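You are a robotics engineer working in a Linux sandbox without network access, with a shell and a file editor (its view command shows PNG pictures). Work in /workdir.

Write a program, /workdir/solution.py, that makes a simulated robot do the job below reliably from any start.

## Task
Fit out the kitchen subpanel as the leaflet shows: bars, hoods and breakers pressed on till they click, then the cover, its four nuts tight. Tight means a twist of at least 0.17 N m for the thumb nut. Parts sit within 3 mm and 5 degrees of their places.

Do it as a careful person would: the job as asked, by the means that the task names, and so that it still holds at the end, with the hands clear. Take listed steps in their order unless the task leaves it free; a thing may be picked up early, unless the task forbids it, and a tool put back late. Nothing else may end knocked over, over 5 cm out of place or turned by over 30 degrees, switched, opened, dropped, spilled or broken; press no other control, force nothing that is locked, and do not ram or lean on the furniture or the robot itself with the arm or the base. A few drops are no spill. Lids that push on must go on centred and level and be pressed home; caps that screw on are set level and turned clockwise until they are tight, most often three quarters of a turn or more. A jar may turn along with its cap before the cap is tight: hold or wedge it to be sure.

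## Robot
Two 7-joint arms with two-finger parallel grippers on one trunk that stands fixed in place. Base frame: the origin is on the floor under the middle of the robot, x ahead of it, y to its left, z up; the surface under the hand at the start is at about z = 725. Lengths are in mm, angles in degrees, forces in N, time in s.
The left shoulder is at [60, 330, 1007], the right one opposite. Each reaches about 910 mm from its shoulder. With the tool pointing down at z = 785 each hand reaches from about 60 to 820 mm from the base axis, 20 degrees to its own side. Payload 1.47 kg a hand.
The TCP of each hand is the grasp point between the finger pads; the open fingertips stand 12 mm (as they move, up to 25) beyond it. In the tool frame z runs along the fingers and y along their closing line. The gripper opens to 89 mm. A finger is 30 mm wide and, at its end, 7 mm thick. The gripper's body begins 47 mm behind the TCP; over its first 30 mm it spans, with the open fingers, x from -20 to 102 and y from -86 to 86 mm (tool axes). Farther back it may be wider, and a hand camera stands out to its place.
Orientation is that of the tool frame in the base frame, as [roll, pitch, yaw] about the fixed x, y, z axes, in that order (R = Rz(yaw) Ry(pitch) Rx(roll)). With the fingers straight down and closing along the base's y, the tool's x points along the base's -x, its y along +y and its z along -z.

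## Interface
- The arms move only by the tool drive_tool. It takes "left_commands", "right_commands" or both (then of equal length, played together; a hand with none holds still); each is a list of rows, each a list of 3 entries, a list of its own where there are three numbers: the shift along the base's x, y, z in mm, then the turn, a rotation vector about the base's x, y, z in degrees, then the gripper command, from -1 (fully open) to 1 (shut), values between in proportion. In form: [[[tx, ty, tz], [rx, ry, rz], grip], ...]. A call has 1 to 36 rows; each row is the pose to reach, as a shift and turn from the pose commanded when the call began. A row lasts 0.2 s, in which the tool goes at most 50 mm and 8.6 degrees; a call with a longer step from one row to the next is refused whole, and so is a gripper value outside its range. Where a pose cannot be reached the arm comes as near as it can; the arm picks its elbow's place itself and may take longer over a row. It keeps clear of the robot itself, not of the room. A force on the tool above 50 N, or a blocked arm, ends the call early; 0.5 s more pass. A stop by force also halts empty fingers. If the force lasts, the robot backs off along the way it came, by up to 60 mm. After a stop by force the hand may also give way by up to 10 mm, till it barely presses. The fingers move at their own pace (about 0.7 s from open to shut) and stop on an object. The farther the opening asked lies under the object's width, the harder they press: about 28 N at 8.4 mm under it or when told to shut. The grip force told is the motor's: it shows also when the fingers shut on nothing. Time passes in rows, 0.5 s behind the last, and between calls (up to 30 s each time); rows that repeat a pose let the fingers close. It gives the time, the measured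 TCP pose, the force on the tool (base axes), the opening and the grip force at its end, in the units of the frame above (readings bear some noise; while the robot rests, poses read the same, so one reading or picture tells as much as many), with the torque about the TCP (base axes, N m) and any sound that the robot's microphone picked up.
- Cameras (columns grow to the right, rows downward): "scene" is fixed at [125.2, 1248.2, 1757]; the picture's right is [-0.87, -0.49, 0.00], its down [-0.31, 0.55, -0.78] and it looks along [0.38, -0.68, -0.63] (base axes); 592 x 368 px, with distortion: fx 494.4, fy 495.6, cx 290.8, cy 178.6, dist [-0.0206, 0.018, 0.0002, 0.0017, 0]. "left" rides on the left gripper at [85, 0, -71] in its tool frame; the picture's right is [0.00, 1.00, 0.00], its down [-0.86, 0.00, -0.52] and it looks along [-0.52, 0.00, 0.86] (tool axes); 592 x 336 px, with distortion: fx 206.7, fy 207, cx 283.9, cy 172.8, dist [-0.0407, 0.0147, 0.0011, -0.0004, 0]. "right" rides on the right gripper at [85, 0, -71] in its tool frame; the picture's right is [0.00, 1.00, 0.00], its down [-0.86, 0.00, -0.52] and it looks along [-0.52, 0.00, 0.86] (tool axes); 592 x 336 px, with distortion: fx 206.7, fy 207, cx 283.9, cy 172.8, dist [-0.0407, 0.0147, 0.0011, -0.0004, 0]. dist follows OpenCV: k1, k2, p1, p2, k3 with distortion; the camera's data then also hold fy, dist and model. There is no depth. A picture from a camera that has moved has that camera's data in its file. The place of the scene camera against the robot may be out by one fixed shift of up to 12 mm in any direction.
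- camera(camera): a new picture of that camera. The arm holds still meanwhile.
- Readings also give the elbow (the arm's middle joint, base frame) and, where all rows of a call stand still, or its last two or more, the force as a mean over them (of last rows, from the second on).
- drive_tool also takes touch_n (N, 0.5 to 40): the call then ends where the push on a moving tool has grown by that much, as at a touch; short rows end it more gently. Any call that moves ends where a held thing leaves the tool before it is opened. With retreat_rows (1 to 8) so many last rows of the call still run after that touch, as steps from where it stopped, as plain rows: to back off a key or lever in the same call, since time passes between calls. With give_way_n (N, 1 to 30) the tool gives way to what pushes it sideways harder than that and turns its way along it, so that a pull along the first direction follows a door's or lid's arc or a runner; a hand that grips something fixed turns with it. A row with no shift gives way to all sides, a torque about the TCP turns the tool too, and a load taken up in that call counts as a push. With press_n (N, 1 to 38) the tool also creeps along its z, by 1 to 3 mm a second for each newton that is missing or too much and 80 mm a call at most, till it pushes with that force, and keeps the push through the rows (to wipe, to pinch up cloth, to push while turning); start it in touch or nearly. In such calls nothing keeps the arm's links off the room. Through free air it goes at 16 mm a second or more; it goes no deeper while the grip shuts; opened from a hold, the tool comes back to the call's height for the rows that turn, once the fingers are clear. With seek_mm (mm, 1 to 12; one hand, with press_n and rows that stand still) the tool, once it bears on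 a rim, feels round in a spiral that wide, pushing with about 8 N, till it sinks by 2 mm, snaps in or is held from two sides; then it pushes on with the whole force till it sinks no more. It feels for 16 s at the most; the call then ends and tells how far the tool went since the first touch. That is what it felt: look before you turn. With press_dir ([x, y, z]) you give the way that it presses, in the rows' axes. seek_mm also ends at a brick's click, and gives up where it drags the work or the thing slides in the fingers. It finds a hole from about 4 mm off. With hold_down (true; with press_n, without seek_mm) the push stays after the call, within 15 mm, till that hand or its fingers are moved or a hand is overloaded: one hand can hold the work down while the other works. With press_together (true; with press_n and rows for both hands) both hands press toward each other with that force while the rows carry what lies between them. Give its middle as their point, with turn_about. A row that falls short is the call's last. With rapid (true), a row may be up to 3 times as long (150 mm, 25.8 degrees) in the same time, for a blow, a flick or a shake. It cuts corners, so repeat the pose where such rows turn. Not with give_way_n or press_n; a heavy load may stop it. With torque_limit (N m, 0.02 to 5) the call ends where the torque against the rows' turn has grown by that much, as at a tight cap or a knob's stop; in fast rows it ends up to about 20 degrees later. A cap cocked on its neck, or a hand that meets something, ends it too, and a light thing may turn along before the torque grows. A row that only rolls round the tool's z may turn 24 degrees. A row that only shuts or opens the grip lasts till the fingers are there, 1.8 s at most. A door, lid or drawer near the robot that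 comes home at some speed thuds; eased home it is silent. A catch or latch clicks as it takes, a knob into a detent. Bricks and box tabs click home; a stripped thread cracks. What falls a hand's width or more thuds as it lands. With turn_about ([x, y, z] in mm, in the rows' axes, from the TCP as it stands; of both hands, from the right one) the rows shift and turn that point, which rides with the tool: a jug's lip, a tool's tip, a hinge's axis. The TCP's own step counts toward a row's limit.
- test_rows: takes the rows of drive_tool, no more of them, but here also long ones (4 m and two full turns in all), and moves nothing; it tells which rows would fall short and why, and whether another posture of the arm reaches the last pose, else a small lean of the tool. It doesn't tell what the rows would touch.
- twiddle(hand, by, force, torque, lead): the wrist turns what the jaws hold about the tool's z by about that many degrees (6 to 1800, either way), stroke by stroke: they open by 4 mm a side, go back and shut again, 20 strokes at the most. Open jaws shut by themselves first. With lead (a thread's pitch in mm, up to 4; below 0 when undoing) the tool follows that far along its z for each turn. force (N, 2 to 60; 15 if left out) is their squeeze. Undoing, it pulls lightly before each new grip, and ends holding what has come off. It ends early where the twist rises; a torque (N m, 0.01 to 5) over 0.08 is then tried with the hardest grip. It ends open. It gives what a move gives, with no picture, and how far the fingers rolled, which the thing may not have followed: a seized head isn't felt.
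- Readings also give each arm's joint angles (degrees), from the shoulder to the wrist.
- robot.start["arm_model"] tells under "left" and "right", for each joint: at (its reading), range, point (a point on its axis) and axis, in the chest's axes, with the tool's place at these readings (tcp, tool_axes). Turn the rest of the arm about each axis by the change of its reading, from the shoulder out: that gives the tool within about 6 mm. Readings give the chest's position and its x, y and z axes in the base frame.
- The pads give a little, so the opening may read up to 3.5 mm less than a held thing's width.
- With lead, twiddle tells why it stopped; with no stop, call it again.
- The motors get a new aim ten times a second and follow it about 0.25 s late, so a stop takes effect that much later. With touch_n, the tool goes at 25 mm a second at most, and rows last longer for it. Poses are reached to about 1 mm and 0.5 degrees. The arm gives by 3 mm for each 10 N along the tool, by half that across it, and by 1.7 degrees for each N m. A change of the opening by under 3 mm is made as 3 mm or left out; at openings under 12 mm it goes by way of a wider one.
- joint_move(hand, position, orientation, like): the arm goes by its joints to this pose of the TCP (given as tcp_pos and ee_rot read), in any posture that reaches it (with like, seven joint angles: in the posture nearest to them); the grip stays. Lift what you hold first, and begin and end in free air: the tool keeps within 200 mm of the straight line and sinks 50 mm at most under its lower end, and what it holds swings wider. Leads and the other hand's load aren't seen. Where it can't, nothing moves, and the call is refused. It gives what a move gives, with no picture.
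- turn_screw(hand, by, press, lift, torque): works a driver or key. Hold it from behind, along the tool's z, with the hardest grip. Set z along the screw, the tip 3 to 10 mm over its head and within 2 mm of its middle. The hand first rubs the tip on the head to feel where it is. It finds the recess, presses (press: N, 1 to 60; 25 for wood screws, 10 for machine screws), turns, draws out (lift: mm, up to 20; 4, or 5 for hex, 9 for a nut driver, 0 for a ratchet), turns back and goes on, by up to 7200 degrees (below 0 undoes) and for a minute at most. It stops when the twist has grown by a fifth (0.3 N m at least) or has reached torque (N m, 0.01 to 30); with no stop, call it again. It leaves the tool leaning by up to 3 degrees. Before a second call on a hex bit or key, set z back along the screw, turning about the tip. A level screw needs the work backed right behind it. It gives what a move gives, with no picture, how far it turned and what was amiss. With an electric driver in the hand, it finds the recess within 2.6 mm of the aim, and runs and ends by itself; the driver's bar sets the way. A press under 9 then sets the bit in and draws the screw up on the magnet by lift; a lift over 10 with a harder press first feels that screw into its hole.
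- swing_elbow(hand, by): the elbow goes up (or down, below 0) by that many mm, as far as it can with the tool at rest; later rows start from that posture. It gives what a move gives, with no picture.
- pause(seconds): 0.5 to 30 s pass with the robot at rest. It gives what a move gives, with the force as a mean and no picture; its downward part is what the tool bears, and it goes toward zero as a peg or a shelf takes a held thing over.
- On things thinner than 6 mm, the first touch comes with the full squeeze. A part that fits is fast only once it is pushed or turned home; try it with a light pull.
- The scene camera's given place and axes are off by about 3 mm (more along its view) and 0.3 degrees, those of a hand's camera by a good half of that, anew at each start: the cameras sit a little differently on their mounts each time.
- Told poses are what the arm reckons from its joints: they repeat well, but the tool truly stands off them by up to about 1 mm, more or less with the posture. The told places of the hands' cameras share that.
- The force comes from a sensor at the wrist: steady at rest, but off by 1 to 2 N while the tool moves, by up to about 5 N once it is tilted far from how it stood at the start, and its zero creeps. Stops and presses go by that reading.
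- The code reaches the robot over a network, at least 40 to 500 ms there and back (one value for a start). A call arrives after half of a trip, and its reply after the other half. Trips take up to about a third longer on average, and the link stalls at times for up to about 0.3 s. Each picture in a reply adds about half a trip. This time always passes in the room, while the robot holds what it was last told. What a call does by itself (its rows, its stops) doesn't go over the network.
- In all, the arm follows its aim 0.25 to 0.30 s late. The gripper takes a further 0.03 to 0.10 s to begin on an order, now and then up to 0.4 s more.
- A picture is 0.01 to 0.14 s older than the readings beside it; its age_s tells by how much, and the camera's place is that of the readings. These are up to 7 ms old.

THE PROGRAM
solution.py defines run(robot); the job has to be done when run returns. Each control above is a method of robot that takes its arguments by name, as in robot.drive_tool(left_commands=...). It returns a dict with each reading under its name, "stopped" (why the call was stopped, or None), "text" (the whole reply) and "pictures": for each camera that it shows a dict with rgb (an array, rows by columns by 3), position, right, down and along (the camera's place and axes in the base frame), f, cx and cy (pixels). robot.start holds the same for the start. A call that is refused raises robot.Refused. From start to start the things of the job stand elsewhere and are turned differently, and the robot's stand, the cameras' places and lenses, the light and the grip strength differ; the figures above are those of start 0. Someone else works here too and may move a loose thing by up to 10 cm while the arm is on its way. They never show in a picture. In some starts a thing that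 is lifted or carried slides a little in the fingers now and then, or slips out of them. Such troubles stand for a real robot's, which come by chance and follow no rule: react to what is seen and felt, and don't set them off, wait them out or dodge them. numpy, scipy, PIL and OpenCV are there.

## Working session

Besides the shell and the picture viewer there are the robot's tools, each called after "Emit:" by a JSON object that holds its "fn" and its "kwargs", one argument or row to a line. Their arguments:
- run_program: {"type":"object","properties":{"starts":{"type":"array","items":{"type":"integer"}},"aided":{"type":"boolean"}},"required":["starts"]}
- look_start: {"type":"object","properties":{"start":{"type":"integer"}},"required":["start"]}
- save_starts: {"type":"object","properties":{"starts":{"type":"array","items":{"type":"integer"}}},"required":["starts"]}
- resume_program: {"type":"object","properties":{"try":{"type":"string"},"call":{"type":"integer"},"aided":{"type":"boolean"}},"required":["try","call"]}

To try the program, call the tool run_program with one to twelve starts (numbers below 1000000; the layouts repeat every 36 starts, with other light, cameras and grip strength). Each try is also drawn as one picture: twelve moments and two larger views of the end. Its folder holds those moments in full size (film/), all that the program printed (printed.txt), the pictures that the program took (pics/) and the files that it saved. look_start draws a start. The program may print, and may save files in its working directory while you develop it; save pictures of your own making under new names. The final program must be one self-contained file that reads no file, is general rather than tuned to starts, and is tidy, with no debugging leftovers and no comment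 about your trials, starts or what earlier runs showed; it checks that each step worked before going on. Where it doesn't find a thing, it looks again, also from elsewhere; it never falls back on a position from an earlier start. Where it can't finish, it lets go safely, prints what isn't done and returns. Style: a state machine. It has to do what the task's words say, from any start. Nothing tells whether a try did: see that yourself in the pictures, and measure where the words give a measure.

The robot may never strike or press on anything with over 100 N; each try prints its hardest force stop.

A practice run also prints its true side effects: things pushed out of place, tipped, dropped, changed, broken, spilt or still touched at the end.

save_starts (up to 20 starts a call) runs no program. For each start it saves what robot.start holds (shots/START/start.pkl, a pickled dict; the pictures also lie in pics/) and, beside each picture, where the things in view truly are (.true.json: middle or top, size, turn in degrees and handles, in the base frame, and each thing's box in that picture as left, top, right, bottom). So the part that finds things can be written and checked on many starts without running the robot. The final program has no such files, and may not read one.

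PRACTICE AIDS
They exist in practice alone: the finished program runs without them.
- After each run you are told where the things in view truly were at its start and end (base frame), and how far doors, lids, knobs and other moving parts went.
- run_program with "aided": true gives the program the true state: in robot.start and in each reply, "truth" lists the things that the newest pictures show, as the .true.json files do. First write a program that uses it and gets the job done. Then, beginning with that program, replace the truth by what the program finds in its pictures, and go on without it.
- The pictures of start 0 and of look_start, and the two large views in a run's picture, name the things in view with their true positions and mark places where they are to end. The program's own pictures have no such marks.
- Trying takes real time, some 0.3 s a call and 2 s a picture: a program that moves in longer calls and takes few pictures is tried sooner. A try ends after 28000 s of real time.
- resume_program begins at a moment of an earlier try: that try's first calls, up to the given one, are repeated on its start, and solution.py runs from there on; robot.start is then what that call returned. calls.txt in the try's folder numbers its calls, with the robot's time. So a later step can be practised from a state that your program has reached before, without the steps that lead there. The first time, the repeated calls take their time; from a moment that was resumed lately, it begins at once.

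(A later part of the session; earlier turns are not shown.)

```bash
cd /workdir; sed -n 420,540p src/p6.py; sed -n 330,474p src/p3.py
```

```text
        raise Setback(f"the {part.shape.name} doesn't go into its seat")

    def press(self):
        hand = self.holder
        hand.press(38, self.awaited)
        return self.push if hand.clicks < self.awaited else self.leave

    def push(self):
        """Presses the part home with the fingertips."""
        hand, shape = self.holder, self.holder.load.shape
        turn = heading((inverse(self.panel.pose) @ hand.pose)[:3, 0])
        tool = self.fingertips_on(shape, self.plan.seat, 90 * round(turn / 90))
        hand.let_go(10)
        hand.move(raised(hand.pose, 25))
        hand.aim_fingers(shape.push[1])
        hand.move(raised(tool, 28))
        if not self.press_home(hand, tool, self.awaited):
            raise Setback(f"the {shape.name} doesn't go into its seat")
        return self.leave

    def press_again(self):
        """Presses the fitted parts once more, the latest first, until the one that popped out has clicked."""
        for shape, seat in self.snapped[::-1]:
            if self.popped:
                hand, side = min(itertools.product(self.hands, (0, 180)),
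                                 key=lambda way: way[0].strain(self.fingertips_on(shape, seat, way[1])))
                hand.aim_fingers(shape.push[1])
                self.hover(hand, raised(self.fingertips_on(shape, seat, side), 28))
                self.check_panel(hand.look())
                self.press_home(hand, self.fingertips_on(shape, seat, side), hand.clicks + 1)
                self.rise(hand)
        if self.popped:
            print("Not sure that every part has clicked home.")
            self.hands[0].clicks += self.popped
        return self.choose

    def lay(self):
        """Makes sure that the cover lies flat, with all four studs through it."""
        hand = self.holder
        hand.bear(8)
        self.check_grasp(hand, hand.look())
        hand.ease()
        holes = np.c_[STUDS, np.zeros(4)]
        if (apply(hand.load.pose, holes) - apply(self.panel.pose @ self.plan.goal, holes))[:, 2].max() > 7:
            raise Setback("the cover hangs on a stud")
        if self.popped:
            raise Setback("a part popped out under the cover")
        return self.leave

    def screw(self):
        """Runs the nut down its stud until the twist tells that it is tight."""
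        hand, turned, stopped = self.holder, 0, None
        at = apply(self.panel.pose, self.plan.seat) + (THREAD + 3.5 + fingertip(hand.grasp.width)) * Z
        hand.let_go()
        hand.move(upright_tool(at, heading(hand.pose[:3, 0])))
        for _ in range(4):
            if not stopped and turned < 540 * THREAD:
                reply = hand.call("twiddle", hand=hand.name, by=1800, lead=1.0, torque=TWIST)
                turned, stopped = turned + abs(reply["fingers rolled"]), reply["stopped"]
        hand.aim_fingers(hand.reading("opening"))
        if "torque" not in str(stopped) or turned < 180 * THREAD:
            raise Setback(f"the nut isn't tight after {turned:.0f} degrees: {stopped}")
        return self.leave

    def leave(self):
        plan = self.plan
        hand = plan.hand if plan.site is None else plan.hand.other
        if hand.load:
            hand.let_go()
        self.rise(hand)
        self.loose.remove(plan.thing)
        self.panel.shape = self.panel.shape.joined(plan.thing.shape, plan.seat)
        self.steps[0].remove((plan.thing.shape, plan.seat))
        self.snapped = self.snapped + [(plan.thing.shape, plan.seat)] if plan.thing.shape.push else []
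        self.steps = [step for step in self.steps if step]
        self.setbacks, self.plans, self.stops = 0, 0, []
        return self.choose

    def recover(self):
        """Withdraws the hands and puts down what they hold, so that the bench can be surveyed again."""
        self.outdated = True
        for hand in self.hands:
            if hand.load:
                hand.set_fingers(0)
                hand.sag = MOST_SLIDE
                if hand.load is self.panel or hand.reading("opening") < 4:
                    self.lost = replace(hand.load)
                    hand.let_go()
                elif not hand.holds(hand.grasp.width):
                    hand.load.astray, hand.grasp = True, replace(hand.grasp, width=hand.reading("opening") + 1)
            self.rise(hand)
        hand = self.holder
        if not hand:
            return self.survey
        self.park(hand.other)
        self.plan = Planner(self).set_aside([hand.load], self.hands, held_by=hand)
        if not self.plan:
            raise Setback(f"no place to put the {hand.load.shape.name} down")
        return self.put_down

    def give_up(self):
        print("Not done:", ", ".join(shape.name for step in self.steps for shape, _ in step))
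        hand = self.holder
        if hand:
            hand.feel(raised(hand.pose, BENCH - 3 - hand.sag - hand.body.lowest(hand.pose)))
            hand.let_go()
        return self.finish

    def finish(self):
        for hand in self.hands:
            self.park(hand)
        if not self.steps:
            print("The subpanel is fitted out.")
        return None


def run(robot):
    Job(robot).run()
    @staticmethod
    def outlines(faces):
        """The borders between the numbered faces, as vectors at twice their angle."""
        shades = np.random.default_rng(0).random((faces.max() + 2, 3), np.float32)
        dx, dy = (cv2.Sobel(cv2.GaussianBlur(shades[faces], (0, 0), 1), cv2.CV_32F, *order) for order in ((1, 0), (0, 1)))
        ways = cv2.GaussianBlur(np.stack([dx * dx - dy * dy, 2 * dx * dy], -1).sum(2), (0, 0), 1.2)
        return ways / (norm(ways, axis=2, keepdims=True) + 0.05)

    def project(self, poses, points):
        """Pixels of the points for each pose, and whether they lie in front of the known things."""
        points = np.c_[points, np.ones(len(points))].T.astype(np.float32)
        u, v, depth = ((self.view.matrix @ poses).astype(np.float32) @ points).swapaxes(0, 1)
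        pixels = np.stack([u, v], -1) / np.maximum(depth, 5)[..., None]
        return pixels, (depth > 5) & (cv2.remap(self.depth, pixels, None, cv2.INTER_NEAREST) > depth - 2)

    def sides(self, shape, poses):
        """From where the shape is seen in each pose, and the nearest of its directions."""
        eyes = unit(np.einsum("nji,nj->ni", poses[:, :3, :3], self.view.eye - poses[:, :3, 3]) - shape.middle)
        return eyes, (eyes @ Shape.DIRECTIONS.T).argmax(1)

    def colours_met(self, shape, poses):
        """How much of the shape's colours the view bears out in each pose."""
        (points, normals, colours, areas), (eyes, sides) = shape.skin, self.sides(shape, poses)
        weights = np.maximum(eyes @ normals.T, 0) * areas[sides]
        pixels, seen = self.project(poses, points)
        pixels[..., 1] += colours * self.view.size[1]
        return (sample(self.colours.reshape(-1, self.view.size[0]), pixels) * seen * weights).sum(1) / weights.sum(1)

    def edges_met(self, shape, poses, blur, stride=2):
        """The same for the shape's edges."""
        points, directions = (part[::stride] for part in shape.edges)
        pixels, seen = self.project(poses, points)
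        x, y = np.moveaxis(self.project(poses, points + directions)[0] - pixels, -1, 0)
        found, shown = sample(self.edges[blur], pixels), shape.edges_seen[self.sides(shape, poses)[1], ::stride]
        met = (found[..., 0] * (y * y - x * x) - found[..., 1] * 2 * x * y) / (x * x + y * y + 0.05)
        return (met * seen * shown).sum(1) / shown.sum(1)


def stray_spots(backdrops, colour, size, girth):
    """Points over the bench at which several views show a patch of the colour that no known thing explains."""
    points, maps = [], [backdrop.colours[colour] for backdrop in backdrops]
    for backdrop, fits in zip(backdrops, maps):
        _, _, stats, centres = cv2.connectedComponentsWithStats(((fits > 0.3) & (backdrop.depth > 0)).astype(np.uint8))
        for u, v in centres[1:][stats[1:, cv2.CC_STAT_AREA] > 8].round().astype(int):
            ray, eye = backdrop.rays[v, u], backdrop.view.eye
            points.append(eye + np.outer((eye[2] - BENCH - np.arange(4, 130, 2)) / max(-ray[2], 0.3), ray))
    points = np.reshape(points, (-1, 3))
    points = points[((points[:, :2] > WORK_AREA[0]) & (points[:, :2] < WORK_AREA[1])).all(1)]
    votes = np.zeros(len(points))
    for backdrop, fits in zip(backdrops, maps) if len(points) else ():
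        pixels, seen = backdrop.project(shift(points[:30000]), [0 * Z])
        near = ramp(norm(points - backdrop.view.eye, axis=1), 400, 200)
        votes += near * (sample(cv2.GaussianBlur(np.maximum(fits, -0.3), (0, 0), girth / 2), pixels) * seen)[:, 0]
    spots = []
    while len(spots) < 6 and votes.max(initial=0) > 0.25:
        spots.append(points[votes.argmax()])
        votes[norm(points - spots[-1], axis=1) < max(2 * size, 25)] = 0
    return spots


def stray_guesses(shape, backdrops, place, random):
    """Yields spots at which a stray part may lie, each with poses to start from.

    A black part may show in the dark enclosure by its edges only, so it is tried all round the place as well.
    """
    def scattered(count, middles, pivot):
        turns = Rotation.random(count, random).as_rotvec(degrees=True) * (0.06 if shape is COVER else 1)
        return frame(turns, middles) @ spin(random.uniform(0, 360, count)) @ shift(-pivot)

    points, _, colours, _ = shape.skin
    colours = np.where(colours == COLOURS.index("metal"), COLOURS.index("grey"), colours)
    for colour in set(colours.astype(int)) - {BLACK}:
        patch = points[colours == colour]
        size = norm(patch.std(0))
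        for spot in stray_spots(backdrops, colour, size, np.median(patch.std(0))):
            yield spot, scattered(4000, spot + random.normal(0, size / 4, (4000, 3)), patch.mean(0))
    for spot in apply(place, grid(steps(120, 60), steps(65, 65), [70])) if shape.colour == "black" else ():
        poses = scattered(30000, spot + random.uniform((-35, -35, -55), (35, 35, 10), (30000, 3)), shape.middle)
        votes = sum(backdrop.edges_met(shape, poses, 3, 7) for backdrop in backdrops)
        yield spot, poses[np.argsort(-votes)[:150]]


def find_stray(shape, backdrops, obstacles, place, misses=()):
    """The likeliest pose of a part that fell onto other things and lies there at any angle, with its merit.

    A pose counts for less if nothing bears it, or if the fingers have tried that place in vain (misses).
    """
    def height(poses):
        return poses[..., 2, :] @ [*shape.middle, 1] - BENCH

    def overlap(poses, slack):
        """A cost for lying inside other things. It is low for a hood, which is hollow."""
        return ramp(shape.boxes.gap(poses, obstacles, 1), -slack, -15) * (0.25 if shape is HOOD else 1)

    def merits(poses, blur):
        flat = poses.reshape(-1, 4, 4)
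        merit = sum(backdrop.colours_met(shape, flat) + 2 * backdrop.edges_met(shape, flat, blur)
                    for backdrop in near) / (len(near) + 1) - ramp(shape.bounds.lowest(flat), BENCH, BENCH - 20)
        if blur < 1:
            merit -= overlap(flat, 0) + height(flat) / 60
        return merit.reshape(poses.shape[:-2])

    random, best = np.random.default_rng(0), (0, None)
    stages = [(60, 3, 20), (20, 3, 10)] * (shape is COVER) + [(100, 3, 5), (40, 1.5, 2.5), (10, 0.5, 1.5), (3, 0.5, 0.8)]
    for spot, poses in stray_guesses(shape, backdrops, place, random):
        near = [backdrop for backdrop in backdrops if backdrop.project(shift([spot]), [0 * Z])[1].all()]
        near = sorted(near, key=lambda backdrop: norm(backdrop.view.eye - spot))[:5]
        poses = poses[np.argsort(-merits(poses, 3))]
        for count, blur, reach in stages:
            poses = poses[:count]
            for _ in range(5):
                moves = random.normal(0, reach, (len(poses), 1200 // len(poses), 6)) * np.repeat([0.6, 40 / shape.radius], 3)
                moves[:, 0] = 0
                tries = poses[:, None] @ frame(moves[..., 3:], shape.middle + moves[..., :3]) @ shift(-shape.middle)
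                merit = merits(tries, blur)
                poses, merit = tries[np.arange(len(poses)), merit.argmax(1)], merit.max(1)
            merit -= overlap(poses, 3) / 2
            poses, merit = poses[np.argsort(-merit)], merit.max()
        sunk = raised(poses[0], -12)
        afloat = min(shape.boxes.gap(sunk, obstacles)[0], shape.bounds.lowest(sunk) - BENCH)
        merit += height(poses[0]) / 60 - ramp(afloat, -3, 3)
        merit -= 0.2 * sum(norm(apply(poses[0], shape.middle) - miss) < 25 for miss in misses)
        best = max(best, (merit, poses[0]), key=lambda entry: entry[0])
    return best


class OpenFingers:
    """The outline of the open fingers in the tool frame, which shows where a hand's camera truly sits."""

    LINES = np.array([[(15, 46.3, 10.15), (15, 50.3, 10.15)], [(10, 44.4, 10.15), (-10, 44.4, 10.15)],
                      [(-14.27, 44.4, 4.5), (-14.27, 44.4, -21.5)], [(15, 52.05, 8.5), (15, 52.05, -0.5)],
                      [(15, 52.56, -5.5), (15, 53.11, -20.5)]])
    LINES = np.concatenate([LINES, LINES * (1, -1, 1)])
    WAYS = LINES[:, 1] - LINES[:, 0]
    edges = np.linspace(LINES[:, 0], LINES[:, 1], 8).reshape(-1, 3), np.tile(WAYS / norm(WAYS, axis=1)[:, None], (8, 1))
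    middle, cores = np.zeros(3), Boxes()

    @classmethod
    def camera_offset(cls, picture, tool):
        tries = grid(steps(5, 1), steps(4, 1), steps(5, 1), [0], [0], [0])
        view = View(picture, np.zeros(3), Boxes())
        pose, _ = align(cls, tool, [view], Boxes(), (3, 3, 3, 0.01, 0.01, 0.01), tool[:3, :3], tries)
        return (inverse(pose) @ tool)[:3, 3]
```

```bash
cd /workdir; ls runs | tail -5; ls runs/032_start48 | tail -30; grep -E "^(PLAN|!!|   stray|strays)" runs/032_start48/log.txt | tail -30; cat dev/z2.py; cat dev/lib.py
```

```text
030_start60
030_start64
030_start65
031_start64
032_start48
s1333.pkl
s1335.pkl
s1337.pkl
s1339.pkl
s1343.pkl
s1345.pkl
s1347.pkl
s1349.pkl
s1351.pkl
s1353.pkl
s1357.pkl
s1359.pkl
s1361.pkl
s1363.pkl
s1366.pkl
s1368.pkl
s1370.pkl
s1372.pkl
s1374.pkl
s1376.pkl
s1378.pkl
s1380.pkl
s1382.pkl
s1384.pkl
s1386.pkl
s1388.pkl
s1390.pkl
s1392.pkl
s1394.pkl
solution.py
!! Setback in choose: no way to go on with the single breaker
   stray single breaker merit 0.31 [744.1 107.8 762. ] err [117.1   0.8 -13. ]
   stray single breaker merit 0.05 [589.7 177.4 810.4] err [-37.3  70.4  35.4]
strays [] missing 1
!! Setback in choose: no way to go on with the single breaker
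   stray single breaker merit 0.31 [744.4 102.6 762.5] err [117.4  -4.4 -12.5]
   stray single breaker merit 0.25 [669.9 139.9 821.3] err [42.9 32.9 46.3]
strays [] missing 1
!! Setback in choose: no way to go on with the single breaker
   stray single breaker merit 0.32 [744.7  35.2 763.9] err [116.7   4.2 -11.1]
   stray single breaker merit 0.30 [670.1 115.1 823.7] err [43.1  8.1 48.7]
strays [] missing 1
!! Setback in choose: no way to go on with the single breaker
   stray single breaker merit 0.32 [744.2  91.7 763.3] err [116.2   9.7 -11.7]
   stray single breaker merit 0.23 [669.9 156.7 823. ] err [42.9 49.7 48. ]
strays [] missing 1
!! Setback in choose: no way to go on with the single breaker
   stray single breaker merit 0.30 [744.1  71.3 767.1] err [116.1 -10.7  -7.9]
   stray single breaker merit 0.28 [670.  111.4 822.2] err [43.   4.4 47.2]
strays [] missing 1
!! Setback in choose: no way to go on with the single breaker
   stray single breaker merit 0.30 [744.  108.1 762.7] err [117.    1.1 -12.3]
   stray single breaker merit 0.28 [669.6 114.  821.2] err [42.6  7.  46.2]
strays [] missing 1
!! Setback in choose: no way to go on with the single breaker
   stray single breaker merit 0.31 [744.5  97.  761.9] err [116.5  15.  -13.1]
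   stray single breaker merit 0.21 [669.5 154.2 818.6] err [42.5 47.2 43.6]
strays [] missing 1
!! Setback in choose: no way to go on with the single breaker
!! Not done: single breaker, cover, nut, nut, nut, nut
# python3 dev/z2.py name [case numbers]: stray finder on recorded searches
exec(open('/workdir/dev/lib.py').read())
import re
def cases():
    out=[]
    for f in sorted(glob.glob('/workdir/runs/019_*/stray*.pkl')): out.append((f.split('/')[-2],int(f[-8:-4]),None))
    for f in sorted(glob.glob('/workdir/runs/0[2-9]*/log.txt')):
        run=f.split('/')[-2]; last=None; seen=[]
        if run=='020_start14': continue
        for l in open(f):
            m=re.match(r'== (\d+) search',l)
            if m: last=int(m.group(1))
            m=re.match(r'   stray (.*) merit (\S+) \[(.*?)\]',l)
            if m and last:
                c=np.array(m.group(3).split(),float); name=m.group(1)
                if sum(n==name for n in seen)<(1 if run.startswith('020') else 2): out.append((run,last,name))
                seen.append(name); last=None
    return out
def case(run,n,name):
    fs=[int(f[-8:-4]) for f in sorted(glob.glob(f'/workdir/runs/{run}/s0*.pkl'))]
    if name is None:
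        d=load(f'/workdir/runs/{run}/stray{n:04d}.pkl',R()); job=d['job']; shape=d['strays'][-1]; ks=[k for k in fs if k<=n][-6:]
    else:
        job=state(run,n) if len(glob.glob(f'/workdir/runs/{run}/j{n:04d}_*.pkl'))==1 else load(f'/workdir/runs/{run}/j{n:04d}_search.pkl',R())[0]
        shape=[s for st in STEPS for s,_ in st if s.name==name][0]; ks=[k for k in fs if k>n][:6]
    s=job.panel.shape; job.panel.shape=Shape('enclosure','black',ENCLOSURE.solids+s.solids[len(ENCLOSURE.solids):],12)
    D=[shot(run,k) for k in ks]
    T={(t['name'],tuple(t['centre'])):t for x in D for t in x['truth'] or []}
    th=[t for t in T.values() if t['name']==TRUE.get(shape.name,shape.name) and (np.abs(apply(inverse(job.panel.pose),t['centre'])[:2])<(170,115)).all()]
    if run=='027_start119': th=[dict(centre=np.array([613,256,752.]),tilt=0)]
    return job,shape,[x['view'] for x in D],th
if __name__=='__main__':
    C=cases(); sel=[int(a) for a in sys.argv[2:]] or range(len(C)); ims=[]
    for i in sel:
        if i>=len(C): continue
        run,n,name=C[i]; job,shape,V,th=case(run,n,name); t0=time.time()
        known=[t for t in job.things if t.pose is not None]
        B=[Backdrop(v,known) for v in V]
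        merit,pose=find_stray(shape,B,boxes_of(known),job.panel.pose)
        if pose is None: print(i,run,n,shape.name,'NONE'); continue
        c=apply(pose,shape.middle); t=min(th,key=lambda t:norm(c-t['centre'])) if th else None
        print(i,run[1:3]+run[9:],n,shape.name[:8],f'm {merit:.2f} {time.time()-t0:.0f}s',c-t['centre'] if t else c,f'tilt {np.degrees(np.arccos(pose[2,2])):.0f}',t and t['tilt'],f'gap {shape.boxes.gap(pose,boxes_of(known))[0]:.1f}',flush=True)
        v=min(V,key=lambda v:norm(v.project(c)-(296,130))); im=overlay(v,shape,pose,boxes_of(known,'cores'))
        im=cv2.getRectSubPix(im,(280,280),tuple(map(float,v.project(c)*2))); cv2.putText(im,str(i),(4,20),0,.7,(0,0,255),2); ims.append(im)
    ims+=[np.zeros((280,280,3),np.uint8)]*(-len(ims)%6)
    cv2.imwrite(f'/workdir/v/{sys.argv[1]}.jpg',np.vstack([np.hstack(ims[k:k+6]) for k in range(0,len(ims),6)]))
import sys,glob,pickle,time
exec(''.join(open(f'/workdir/src/p{k}.py').read() for k in range(1,7))+open('/workdir/dev/tail.py').read())
class R:
    Refused=KeyError
    start={'chest position':[0,0,1007.],'left_tcp_pos':[400,580,940],'right_tcp_pos':[400,-500,940],'left_ee_rot':[180,0,0],'right_ee_rot':[180,0,0],'left_opening':50,'right_opening':50}
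    def test_rows(s,**k): return {}
Job.park=lambda s,h:None
def state(run,n):
    job,name=load(sorted(glob.glob(f'/workdir/runs/{run}/j{n:04d}_*.pkl'))[0],R()); job.hands[0].readings.update(R.start); return job
def shot(run,n):
    d=load(f'/workdir/runs/{run}/s{n:04d}.pkl',R()); h=Hand(R(),d['hand'],R.start); h.offset,h.wood=d['offset'],d['wood']; d['view']=h.view(*d['shot']); d['tool']=d['shot'][1]; return d
def gam(v): return (255*(np.clip(v.rgb,0,255)[...,::-1]/255)**.7).astype(np.uint8)
def crop(v,c,n=70,z=3,im=None):
    return cv2.resize(cv2.getRectSubPix(gam(v),(n,n),tuple(map(float,v.project(np.array(c,float))))),None,fx=z,fy=z,interpolation=cv2.INTER_CUBIC)
```

```bash
cd /workdir; sed -n 1,300p src/p3.py; cat dev/det36.py
```

```text
# ---------------------------------------------------------------- seeing

CELL = 3.0
CELLS = np.stack(np.meshgrid(*[np.arange(*span, CELL) for span in WORK_AREA.T], BENCH, indexing="ij"), -1)[:, :, 0]
IN_REACH = np.hypot(CELLS[..., 0] - 60, np.abs(CELLS[..., 1]) - 330) < 900
LYING = (5, 5, 1, 0.05, 0.05, 5)
CAMERA_PLAY = (2, 2, 1, 0.05, 0.05, 0.05)


def sample(image, pixels):
    pixels = np.ascontiguousarray(pixels, np.float32)
    return cv2.remap(image, pixels, None, cv2.INTER_LINEAR)


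class View:
    """One picture, freed of distortion. `wood` is the bench's warmth of colour in this camera, if known."""

    def __init__(self, picture, offset, hands, wood=None):
        lens = np.array([[picture["f"], 0, picture["cx"]], [0, picture["fy"], picture["cy"]], [0, 0, 1]])
        axes = Rotation.from_matrix(np.array([picture["right"], picture["down"], picture["along"]]).T).as_matrix()
        self.size = picture["rgb"].shape[1::-1]
        maps = cv2.initUndistortRectifyMap(lens, np.array(picture["dist"]), None, lens, self.size, cv2.CV_32FC1)
        rgb = cv2.remap(picture["rgb"].astype(np.float32), *maps, cv2.INTER_CUBIC, borderMode=cv2.BORDER_REPLICATE)
        self.rgb = cv2.GaussianBlur(np.maximum(rgb, 0), (0, 0), 0.7)
        self.eye = np.array(picture["position"]) + offset
        self.matrix = lens @ np.c_[axes.T, -axes.T @ self.eye]
        self.hands, self.wood = hands, wood

    def project(self, points):
        """Pixels of the points; those behind the camera land outside the picture."""
        homogeneous = points @ self.matrix[:, :3].T + self.matrix[:, 3]
        depth = homogeneous[..., 2:]
        return np.where(depth > 5, homogeneous[..., :2] / np.maximum(depth, 5), -1e3)

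    def shows(self, points, border=6):
        pixels = self.project(points)
        return ((pixels > border) & (pixels < np.subtract(self.size, border))).all(-1)

    def free_of(self, boxes):
        """A mask of the pixels that neither these boxes nor the hands cover."""
        mask = np.ones(self.size[::-1], np.float32)
        for corners in (boxes.grown(1) + self.hands).corners():
            points = np.linspace(corners[:, None], corners[None], 5).reshape(-1, 3)
            points = points[points @ self.matrix[2, :3] + self.matrix[2, 3] > 20]
            if len(points) > 2:
                cv2.fillConvexPoly(mask, cv2.convexHull(self.project(points).round().astype(np.int32)), 0)
        return mask

    @cached_property
    def bench(self):
        """The colour of the bench, which sets the white balance and the exposure."""
        points = grid(np.arange(430, 950, 6), np.arange(-380, 720, 6), [BENCH])
        rgb = sample(self.rgb, self.project(points[self.shows(points)])[None, :30000])[0] + 5
        warmth = np.log(rgb[:, 0] / rgb[:, 2])
        wood = np.percentile(warmth, 80) if self.wood is None else self.wood
        return np.median(rgb[np.argsort(np.abs(warmth - wood))[:max(50, (np.abs(warmth - wood) < 0.12).sum())]], 0) - 5

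    @cached_property
    def colours(self):
        """For each of COLOURS, how well each pixel fits it, from -1 to 1."""
        red, light, blue = np.log(self.rgb / self.bench + 0.04).transpose(2, 0, 1)
        red, blue = red - light, blue - light
        cool, tinted = blue - red, ramp(red, -0.3, -0.45)
        dull = ramp(cool, 0.12, 0.32) * (1 - tinted)
        gold = ramp(blue, -0.12, -0.28) * ramp(red, -0.22, -0.1) * ramp(red, 0.45, 0.3)
        vivid = ramp(blue - 0.3 * light, -0.45, -0.7)
        fits = dict(black=ramp(light, -0.3, -0.55) * ramp(cool, 0.0, 0.2) * (1 - tinted),
                    grey=dull * ramp(light, -0.8, -0.45), dull=dull, metal=np.maximum(dull, ramp(light, 0.05, 0.25)),
                    green=ramp(red, -0.14, -0.3) * ramp(blue + 0.3 * red, 0.2, 0.05) * ramp(blue - red / 2, -0.12, 0.0),
                    yellow=gold * (0.55 + 0.45 * vivid), brass=gold * (1 - 0.45 * vivid),
                    blue=ramp(cool, 0.55, 0.8) * ramp(blue, 0.3, 0.45), red=ramp(red, 0.1, 0.35) * ramp(light, -0.1, -0.35),
                    wood=ramp(np.abs(cool + 0.02), 0.25, 0.15) * ramp(red, -0.2, -0.12))
        return 2 * np.stack([fits[colour] for colour in COLOURS]).astype(np.float32) - 1

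    @cached_property
    def slopes(self):
        """The structure tensor of the picture, and a gain that evens out dark and light."""
        dx, dy = (cv2.Sobel(self.rgb, cv2.CV_32F, *order) / 8 for order in ((1, 0), (0, 1)))
        gain = 7 / np.sqrt(cv2.GaussianBlur(self.rgb.mean(2), (0, 0), 2) + 12)
        return np.stack([(dx * dx).sum(2), 2 * (dx * dy).sum(2), (dy * dy).sum(2), gain], -1)

    def contrast(self, pixels, normals):
        """Strength of the picture's edges across the normals at pixels[..., n, :], and the gain there."""
        xx, xy, yy, gain = np.moveaxis(sample(self.slopes, pixels), -1, 0)
        x, y = normals.T.astype(np.float32)
        return np.sqrt(np.maximum(xx * x * x + xy * x * y + yy * y * y, 0)), gain


def varied(pose, pivot, axes, moves):
    """The pose after each of the moves: a shift along the axes and a turn about them through the pivot."""
    return frame(moves[..., 3:] @ axes.T, pivot + moves[..., :3] @ axes.T) @ shift(-pivot) @ pose


def level_moves(reach, step, angles):
    return grid(steps(reach, step), steps(reach, step), [0], [0], [0], angles)


class Matcher:
    """Finds poses in which a shape covers pixels of its own colours, leaving out what other things cover."""

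    def __init__(self, views, others):
        self.views, self.others, self.masks = views, others, {}

    def free(self, view):
        if view not in self.masks:
            self.masks[view] = np.pad(view.free_of(self.others)[1:-1, 1:-1], 1)
        return self.masks[view]

    def best_views(self, point, most=4):
        views = [view for view in self.views if view.shows(point, -20) and not view.hands.hide(view.eye, point[None])[0]]
        return sorted(views, key=lambda view: norm(view.eye - point))[:most] or self.views[-1:]

    def score(self, shape, poses, views):
        """For each pose: the area that fits less the area that doesn't, the area seen, and the whole area."""
        points, normals, colours, areas = shape.skin
        total = np.zeros((3, len(poses)))
        points4 = np.c_[points, np.ones(len(points), np.float32)].T
        for view in views:
            width, height = view.size
            eyes = np.einsum("nji,nj->ni", poses[:, :3, :3], view.eye - poses[:, :3, 3]).astype(np.float32)
            facing = np.maximum(eyes @ normals.T - (normals * points).sum(1), 0)
            facing /= np.sqrt((eyes ** 2).sum(1)[:, None] - 2 * eyes @ points.T + (points ** 2).sum(1))
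            weights = facing * areas[((eyes - shape.middle) @ Shape.DIRECTIONS.T).argmax(1)]
            u, v, depth = ((view.matrix @ poses).astype(np.float32) @ points4).swapaxes(0, 1)
            u, v = np.clip(u / np.maximum(depth, 5), 0, width), np.clip(v / np.maximum(depth, 5), 0, height - 1)
            seen = weights * cv2.remap(self.free(view), u, v, cv2.INTER_LINEAR)
            fits = cv2.remap(view.colours.reshape(-1, width), u, v + colours * height, cv2.INTER_LINEAR)
            total += (seen * fits).sum(1), seen.sum(1), weights.sum(1)
        return total / len(views)

    def climb(self, shape, pose, views, step):
        for _ in range(12):
            moves = level_moves(step, step, steps(1, 1) * np.degrees(step / max(shape.radius, 25)))
            poses = varied(pose, apply(pose, shape.middle), np.eye(3), moves)
            best = self.score(shape, poses, views)[0].argmax()
            pose, step = poses[best], step if moves[best].any() else step / 2
            if step < 0.7:
                break
        return pose

    def guesses(self, shape, spot, views):
        """For each way of lying, the poses near a spot that fit the colours best."""
        step = max(shape.radius / 9, 3)
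        for number, rest in enumerate(shape.rests):
            angles = np.arange(0, 360 / (1 if number else shape.symmetry), 15)
            poses = frame(np.multiply.outer(angles, Z), np.append(spot[:2], 0)) @ rest
            poses = (shift(level_moves(step, step, [0])[:, None, :3]) @ poses).reshape(-1, 4, 4)
            gains = self.score(shape, poses, views)[0]
            first = poses[gains.argmax()]
            unlike = norm(turn_of(poses @ inverse(first)), axis=1) > 100
            yield self.climb(shape, first, views, step)
            if unlike.any():
                yield self.climb(shape, poses[unlike][gains[unlike].argmax()], views, step)

    def recognise(self, shape, spot):
        """The pose near a spot that fits colours and edges best, with its merit; (0, None) if none does."""
        views = self.best_views(np.append(spot[:2], BENCH + 15))
        poses = np.array(list(self.guesses(shape, spot, views)))
        gain, seen, whole = self.score(shape, poses, views)
        share, best = (gain + seen) / 2 / np.maximum(seen, 0.4 * whole), (0, None)
        promise = np.sqrt(whole) * (share - min(shape.match, 0.65 if shape is NUT else 0.35))
        blockers = self.others.grown(-0.5)
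        for k in np.flatnonzero((share > shape.match) & (promise > 0.65 * promise.max())):
            tries = level_moves(9, 1.5, steps(1, 1)) if shape.large else None
            pose, met = align(shape, poses[k], views, blockers, LYING, tries=tries)
            if met > 0.2 and not shape.large:
                met = 0.3 * met + 0.7 * np.mean([align(shape, pose, [view], blockers, CAMERA_PLAY)[1] for view in views])
            merit = promise[k] * met * (np.exp(2 * self.shading(pose, views)) if shape is HOOD else 1)
            if merit > best[0] and (met > 0.4 or shape is LEAFLET):
                best = merit, self.right_way_round(shape, shape.settled(pose), views)
        return best

    def right_way_round(self, shape, pose, views, doubt=0.0):
        """A breaker's outline is the same from both ends: the colours of its controls tell which is which."""
        if shape not in BREAKERS:
            return pose
        poses = pose @ spin([0, 180])
        return poses[(self.score(shape, poses, views)[0] - (0, doubt)).argmax()]

    @staticmethod
    def shading(pose, views):
        """How well a hood in this pose has its open end dark and its other faces bright."""
        outward = np.r_[-np.eye(3)[::-1], np.eye(3)]
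        faces, normals = apply(pose, HOOD.middle + outward * HOOD.bounds.halves), outward @ pose[:3, :3].T
        fit = weight = 0
        for view in views:
            light = sample(view.rgb[..., 1], view.project(np.r_[faces, apply(pose, HOOD.skin[0] * 0.85 + Z)])[None])[0]
            darkness = 0.45 + 0.2 * normals[:, 2] - light[:6] / (np.percentile(light, 90) + 1)
            facing = ramp((unit(view.eye - faces) * normals).sum(1), 0.2, 0.6) * view.shows(faces) * (0.15 + normals[:, 2])
            fit += facing @ (np.clip(darkness, -0.15, 0.15) * np.where(outward[:, 2] < 0, 1, -1))
            weight += facing.sum()
        return fit / (weight + 0.3)

    def plan_view(self, colour, height):
        """A map of the work area, seen from above: how much of each cell at that height has the colour."""
        fits = seen = 0
        for view in self.views:
            points = CELLS + height * Z
            steepness = ramp(norm(points - view.eye, axis=2) / (view.eye[2] - BENCH), 2.4, 1.2)
            weights = sample(self.free(view), view.project(points)) * steepness
            fits, seen = fits + weights * sample(view.colours[COLOURS.index(colour)], view.project(points)), seen + weights
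        return (fits + seen) / (2 * seen + 0.2)

    @cached_property
    def on_bench(self):
        return (self.plan_view("wood", 0) > 0.5).mean(0) > 0.1

    def spots(self, shape, count):
        """Places on the bench where the shape's main colour gathers."""
        fits = self.plan_view(shape.colour, min(2 * shape.bounds.halves.min(), 25)) * self.on_bench * (IN_REACH | (shape is LEAFLET))
        blur = shape.radius / 3 / CELL
        fits = cv2.GaussianBlur(fits, (0, 0), blur) - cv2.GaussianBlur(fits, (0, 0), 4 * blur) * (not shape.large)
        spots = []
        while len(spots) < count and fits.max() > 0.02:
            spots.append(CELLS.reshape(-1, 3)[fits.argmax()])
            fits[norm(CELLS - spots[-1], axis=2) < max(shape.radius * 0.8, 20)] = 0
        return spots


def align(model, pose, views, blockers, spread, axes=np.eye(3), tries=None):
    """Lays a model's edges on those in the views; gives the pose and the share of edges that were met.

    spread: how far the pose may be off, along and about the axes; tries: moves to compare first.
    """
    pivot, move, start, share = apply(pose, model.middle), np.zeros(6), pose, 0.0

    def visible(pose):
        points, directions = model.edges
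        points, directions = apply(pose, points), directions @ pose[:3, :3].T
        for view in views:
            along = view.project(points + directions) - view.project(points)
            index = np.flatnonzero(view.shows(points) & (norm(along, axis=1) > 0.25))
            index = index[~(blockers + view.hands + model.cores.at(pose)).hide(view.eye, points[index])]
            if len(index):
                yield view, index, along[index, ::-1] * (1, -1) / norm(along[index], axis=1)[:, None]

    if tries is not None:
        poses, merit = varied(pose, pivot, axes, tries), np.zeros(len(tries))
        for view, index, normals in visible(pose):
            points = model.edges[0][index] @ poses[:, :3, :3].swapaxes(1, 2) + poses[:, None, :3, 3]
            contrast = np.multiply(*view.contrast(view.project(points), normals))
            merit += (contrast / (contrast + 5)).sum(1)
        best = (merit * (1 - 0.02 * norm(tries / spread, axis=1))).argmax()
        move, start = tries[best], poses[best]
    for reach in (3, 2, 1.5, 1.5):
        rows, offsets = [], np.arange(-reach - 0.5, reach + 0.6, 0.5)
        for view, index, normals in visible(start):
            points = apply(start, model.edges[0][index])
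            pixels = view.project(points)
            along = normals[:, ::-1] * (1, -1)
            across = pixels + offsets[:, None, None] * normals
            profile, gain = np.mean([view.contrast(across + k * along, normals) for k in (-1, 0, 1)], 0)
            profile *= gain.mean(0)
            before, middle, after = profile[:-2], profile[1:-1], profile[2:]
            merit = ((middle >= before) & (middle > after)) * np.sqrt(middle) * np.exp(-(offsets[1:-1, None] / reach) ** 2)
            peak = merit.argmax(0), np.arange(len(index))
            bend = np.minimum(before[peak] - 2 * middle[peak] + after[peak], -1e-6)
            error = offsets[1:-1][peak[0]] + np.clip((before[peak] - after[peak]) / bend, -1, 1) / 4
            pull = np.stack([((view.project(points + axis / 10) - pixels) * normals).sum(1) * 10 for axis in np.eye(3)], 1)
            jacobian = np.c_[pull @ axes, np.radians(np.cross(points - apply(start, model.middle), pull) @ axes)]
            rows.append(np.c_[jacobian, error, ramp(middle[peak], 1.5, 8) * (merit[peak] > 0)])
        if not rows:
            return pose, 0.0
        rows, change, prior = np.concatenate(rows), np.zeros(6), 1 / np.square(spread)
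        jacobian, error, trust = rows[:, :6], rows[:, 6], rows[:, 7]
        for _ in range(4):
            weights = trust / (1 + ((jacobian @ change - error) / (reach / 4)) ** 2) / 1.5
            change = np.linalg.solve(jacobian.T @ (jacobian * weights[:, None]) + np.diag(prior),
                                     jacobian.T @ (weights * error) - prior * move)
        move = move + change
        start = varied(pose, pivot, axes, move)
        share = np.mean((np.abs(jacobian @ change - error) < 0.7) * ramp(trust, 0, 0.3))
    return start, share


def detect(missing, known, views):
    """Gives a pose to those of the missing things that the views show beside the known ones."""
    large = sorted((thing for thing in missing if thing.shape.large), key=lambda thing: -thing.shape.match)
    for group in [[thing] for thing in large] + [[thing for thing in missing if thing not in large]]:
        for _ in range(5):
            wanted = [thing for thing in group if thing.pose is None]
            matcher, candidates = Matcher(views, boxes_of(known + missing)), []
            for shape in dict.fromkeys(thing.shape for thing in wanted):
                alike = sum(thing.shape.colour == shape.colour for thing in wanted)
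                found = [matcher.recognise(shape, spot) for spot in matcher.spots(shape, alike + 3)]
                candidates += [(merit, shape, pose) for merit, pose in found if merit]
            taken, waiting = [], set()
            for _, shape, pose in sorted(candidates, key=lambda entry: -entry[0]):
                open_ones = [thing for thing in wanted if thing.shape is shape and thing.pose is None]
                if not open_ones or shape in waiting:
                    continue
                gap = shape.boxes.gap(pose, boxes_of(taken))[0]
                if gap > 8 and shape.boxes.gap(pose, boxes_of(known + missing))[0] > -8:
                    open_ones[0].pose = pose
                    taken.append(open_ones[0])
                elif -12 < gap <= 8:
                    waiting.add(shape)
            if not taken:
                break

"""Detection regression on the first ten views of each layout; saves the poses in lay/."""
exec(open('/workdir/dev/flip.py').read().split("if __name__")[0])
RUNS={**{k:f'023_start{36+k}' for k in range(12)},**{k:f'022_start{36+k}' for k in range(12,24)},**{k:f'024_start{36+k}' for k in range(24,28)},**{k:f'021_start{72+k}' for k in range(28,36)}}
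if __name__=='__main__':
  for k in map(int,sys.argv[1:]):
    job,views,ds=first_views(RUNS[k]); t0=time.time()
    detect([job.panel], [], views); detect(job.things[1:], [job.panel], views)
    th=list({(t['name'],tuple(t['centre'])):t for d in ds for t in d['truth'] or []}.values()); out=[]; worst=0
    for t in job.things:
        if t.pose is None: out.append('MISSING '+t.shape.name); continue
        up=t.pose[2,:3].round().astype(int).tolist()
        if t.shape in BREAKERS and up not in ([1,0,0],[0,0,1]) or t.shape in (NUT,HOOD) and up!=[0,0,1]: out.append(f'REST {t.shape.name} {up}')
        c=[x for x in th if x['name']==TRUE.get(t.shape.name,t.shape.name)]
        if c:
            e=min(norm((t.middle-x['centre'])[:2]) for x in c)
            if e>4 and not(t.shape is NUT and e>30): out.append(f'OFF {t.shape.name} {e:.1f}')
            elif e<30: worst=max(worst,e)
    print(k,f'{time.time()-t0:.0f}s worst {worst:.1f}',' | '.join(out),flush=True)
    if not job.missing or not os.path.exists(f'/workdir/lay/{k}.pkl'): pickle.dump([(t.shape.name,t.pose) for t in job.things],open(f'/workdir/lay/{k}.pkl','wb'))
```

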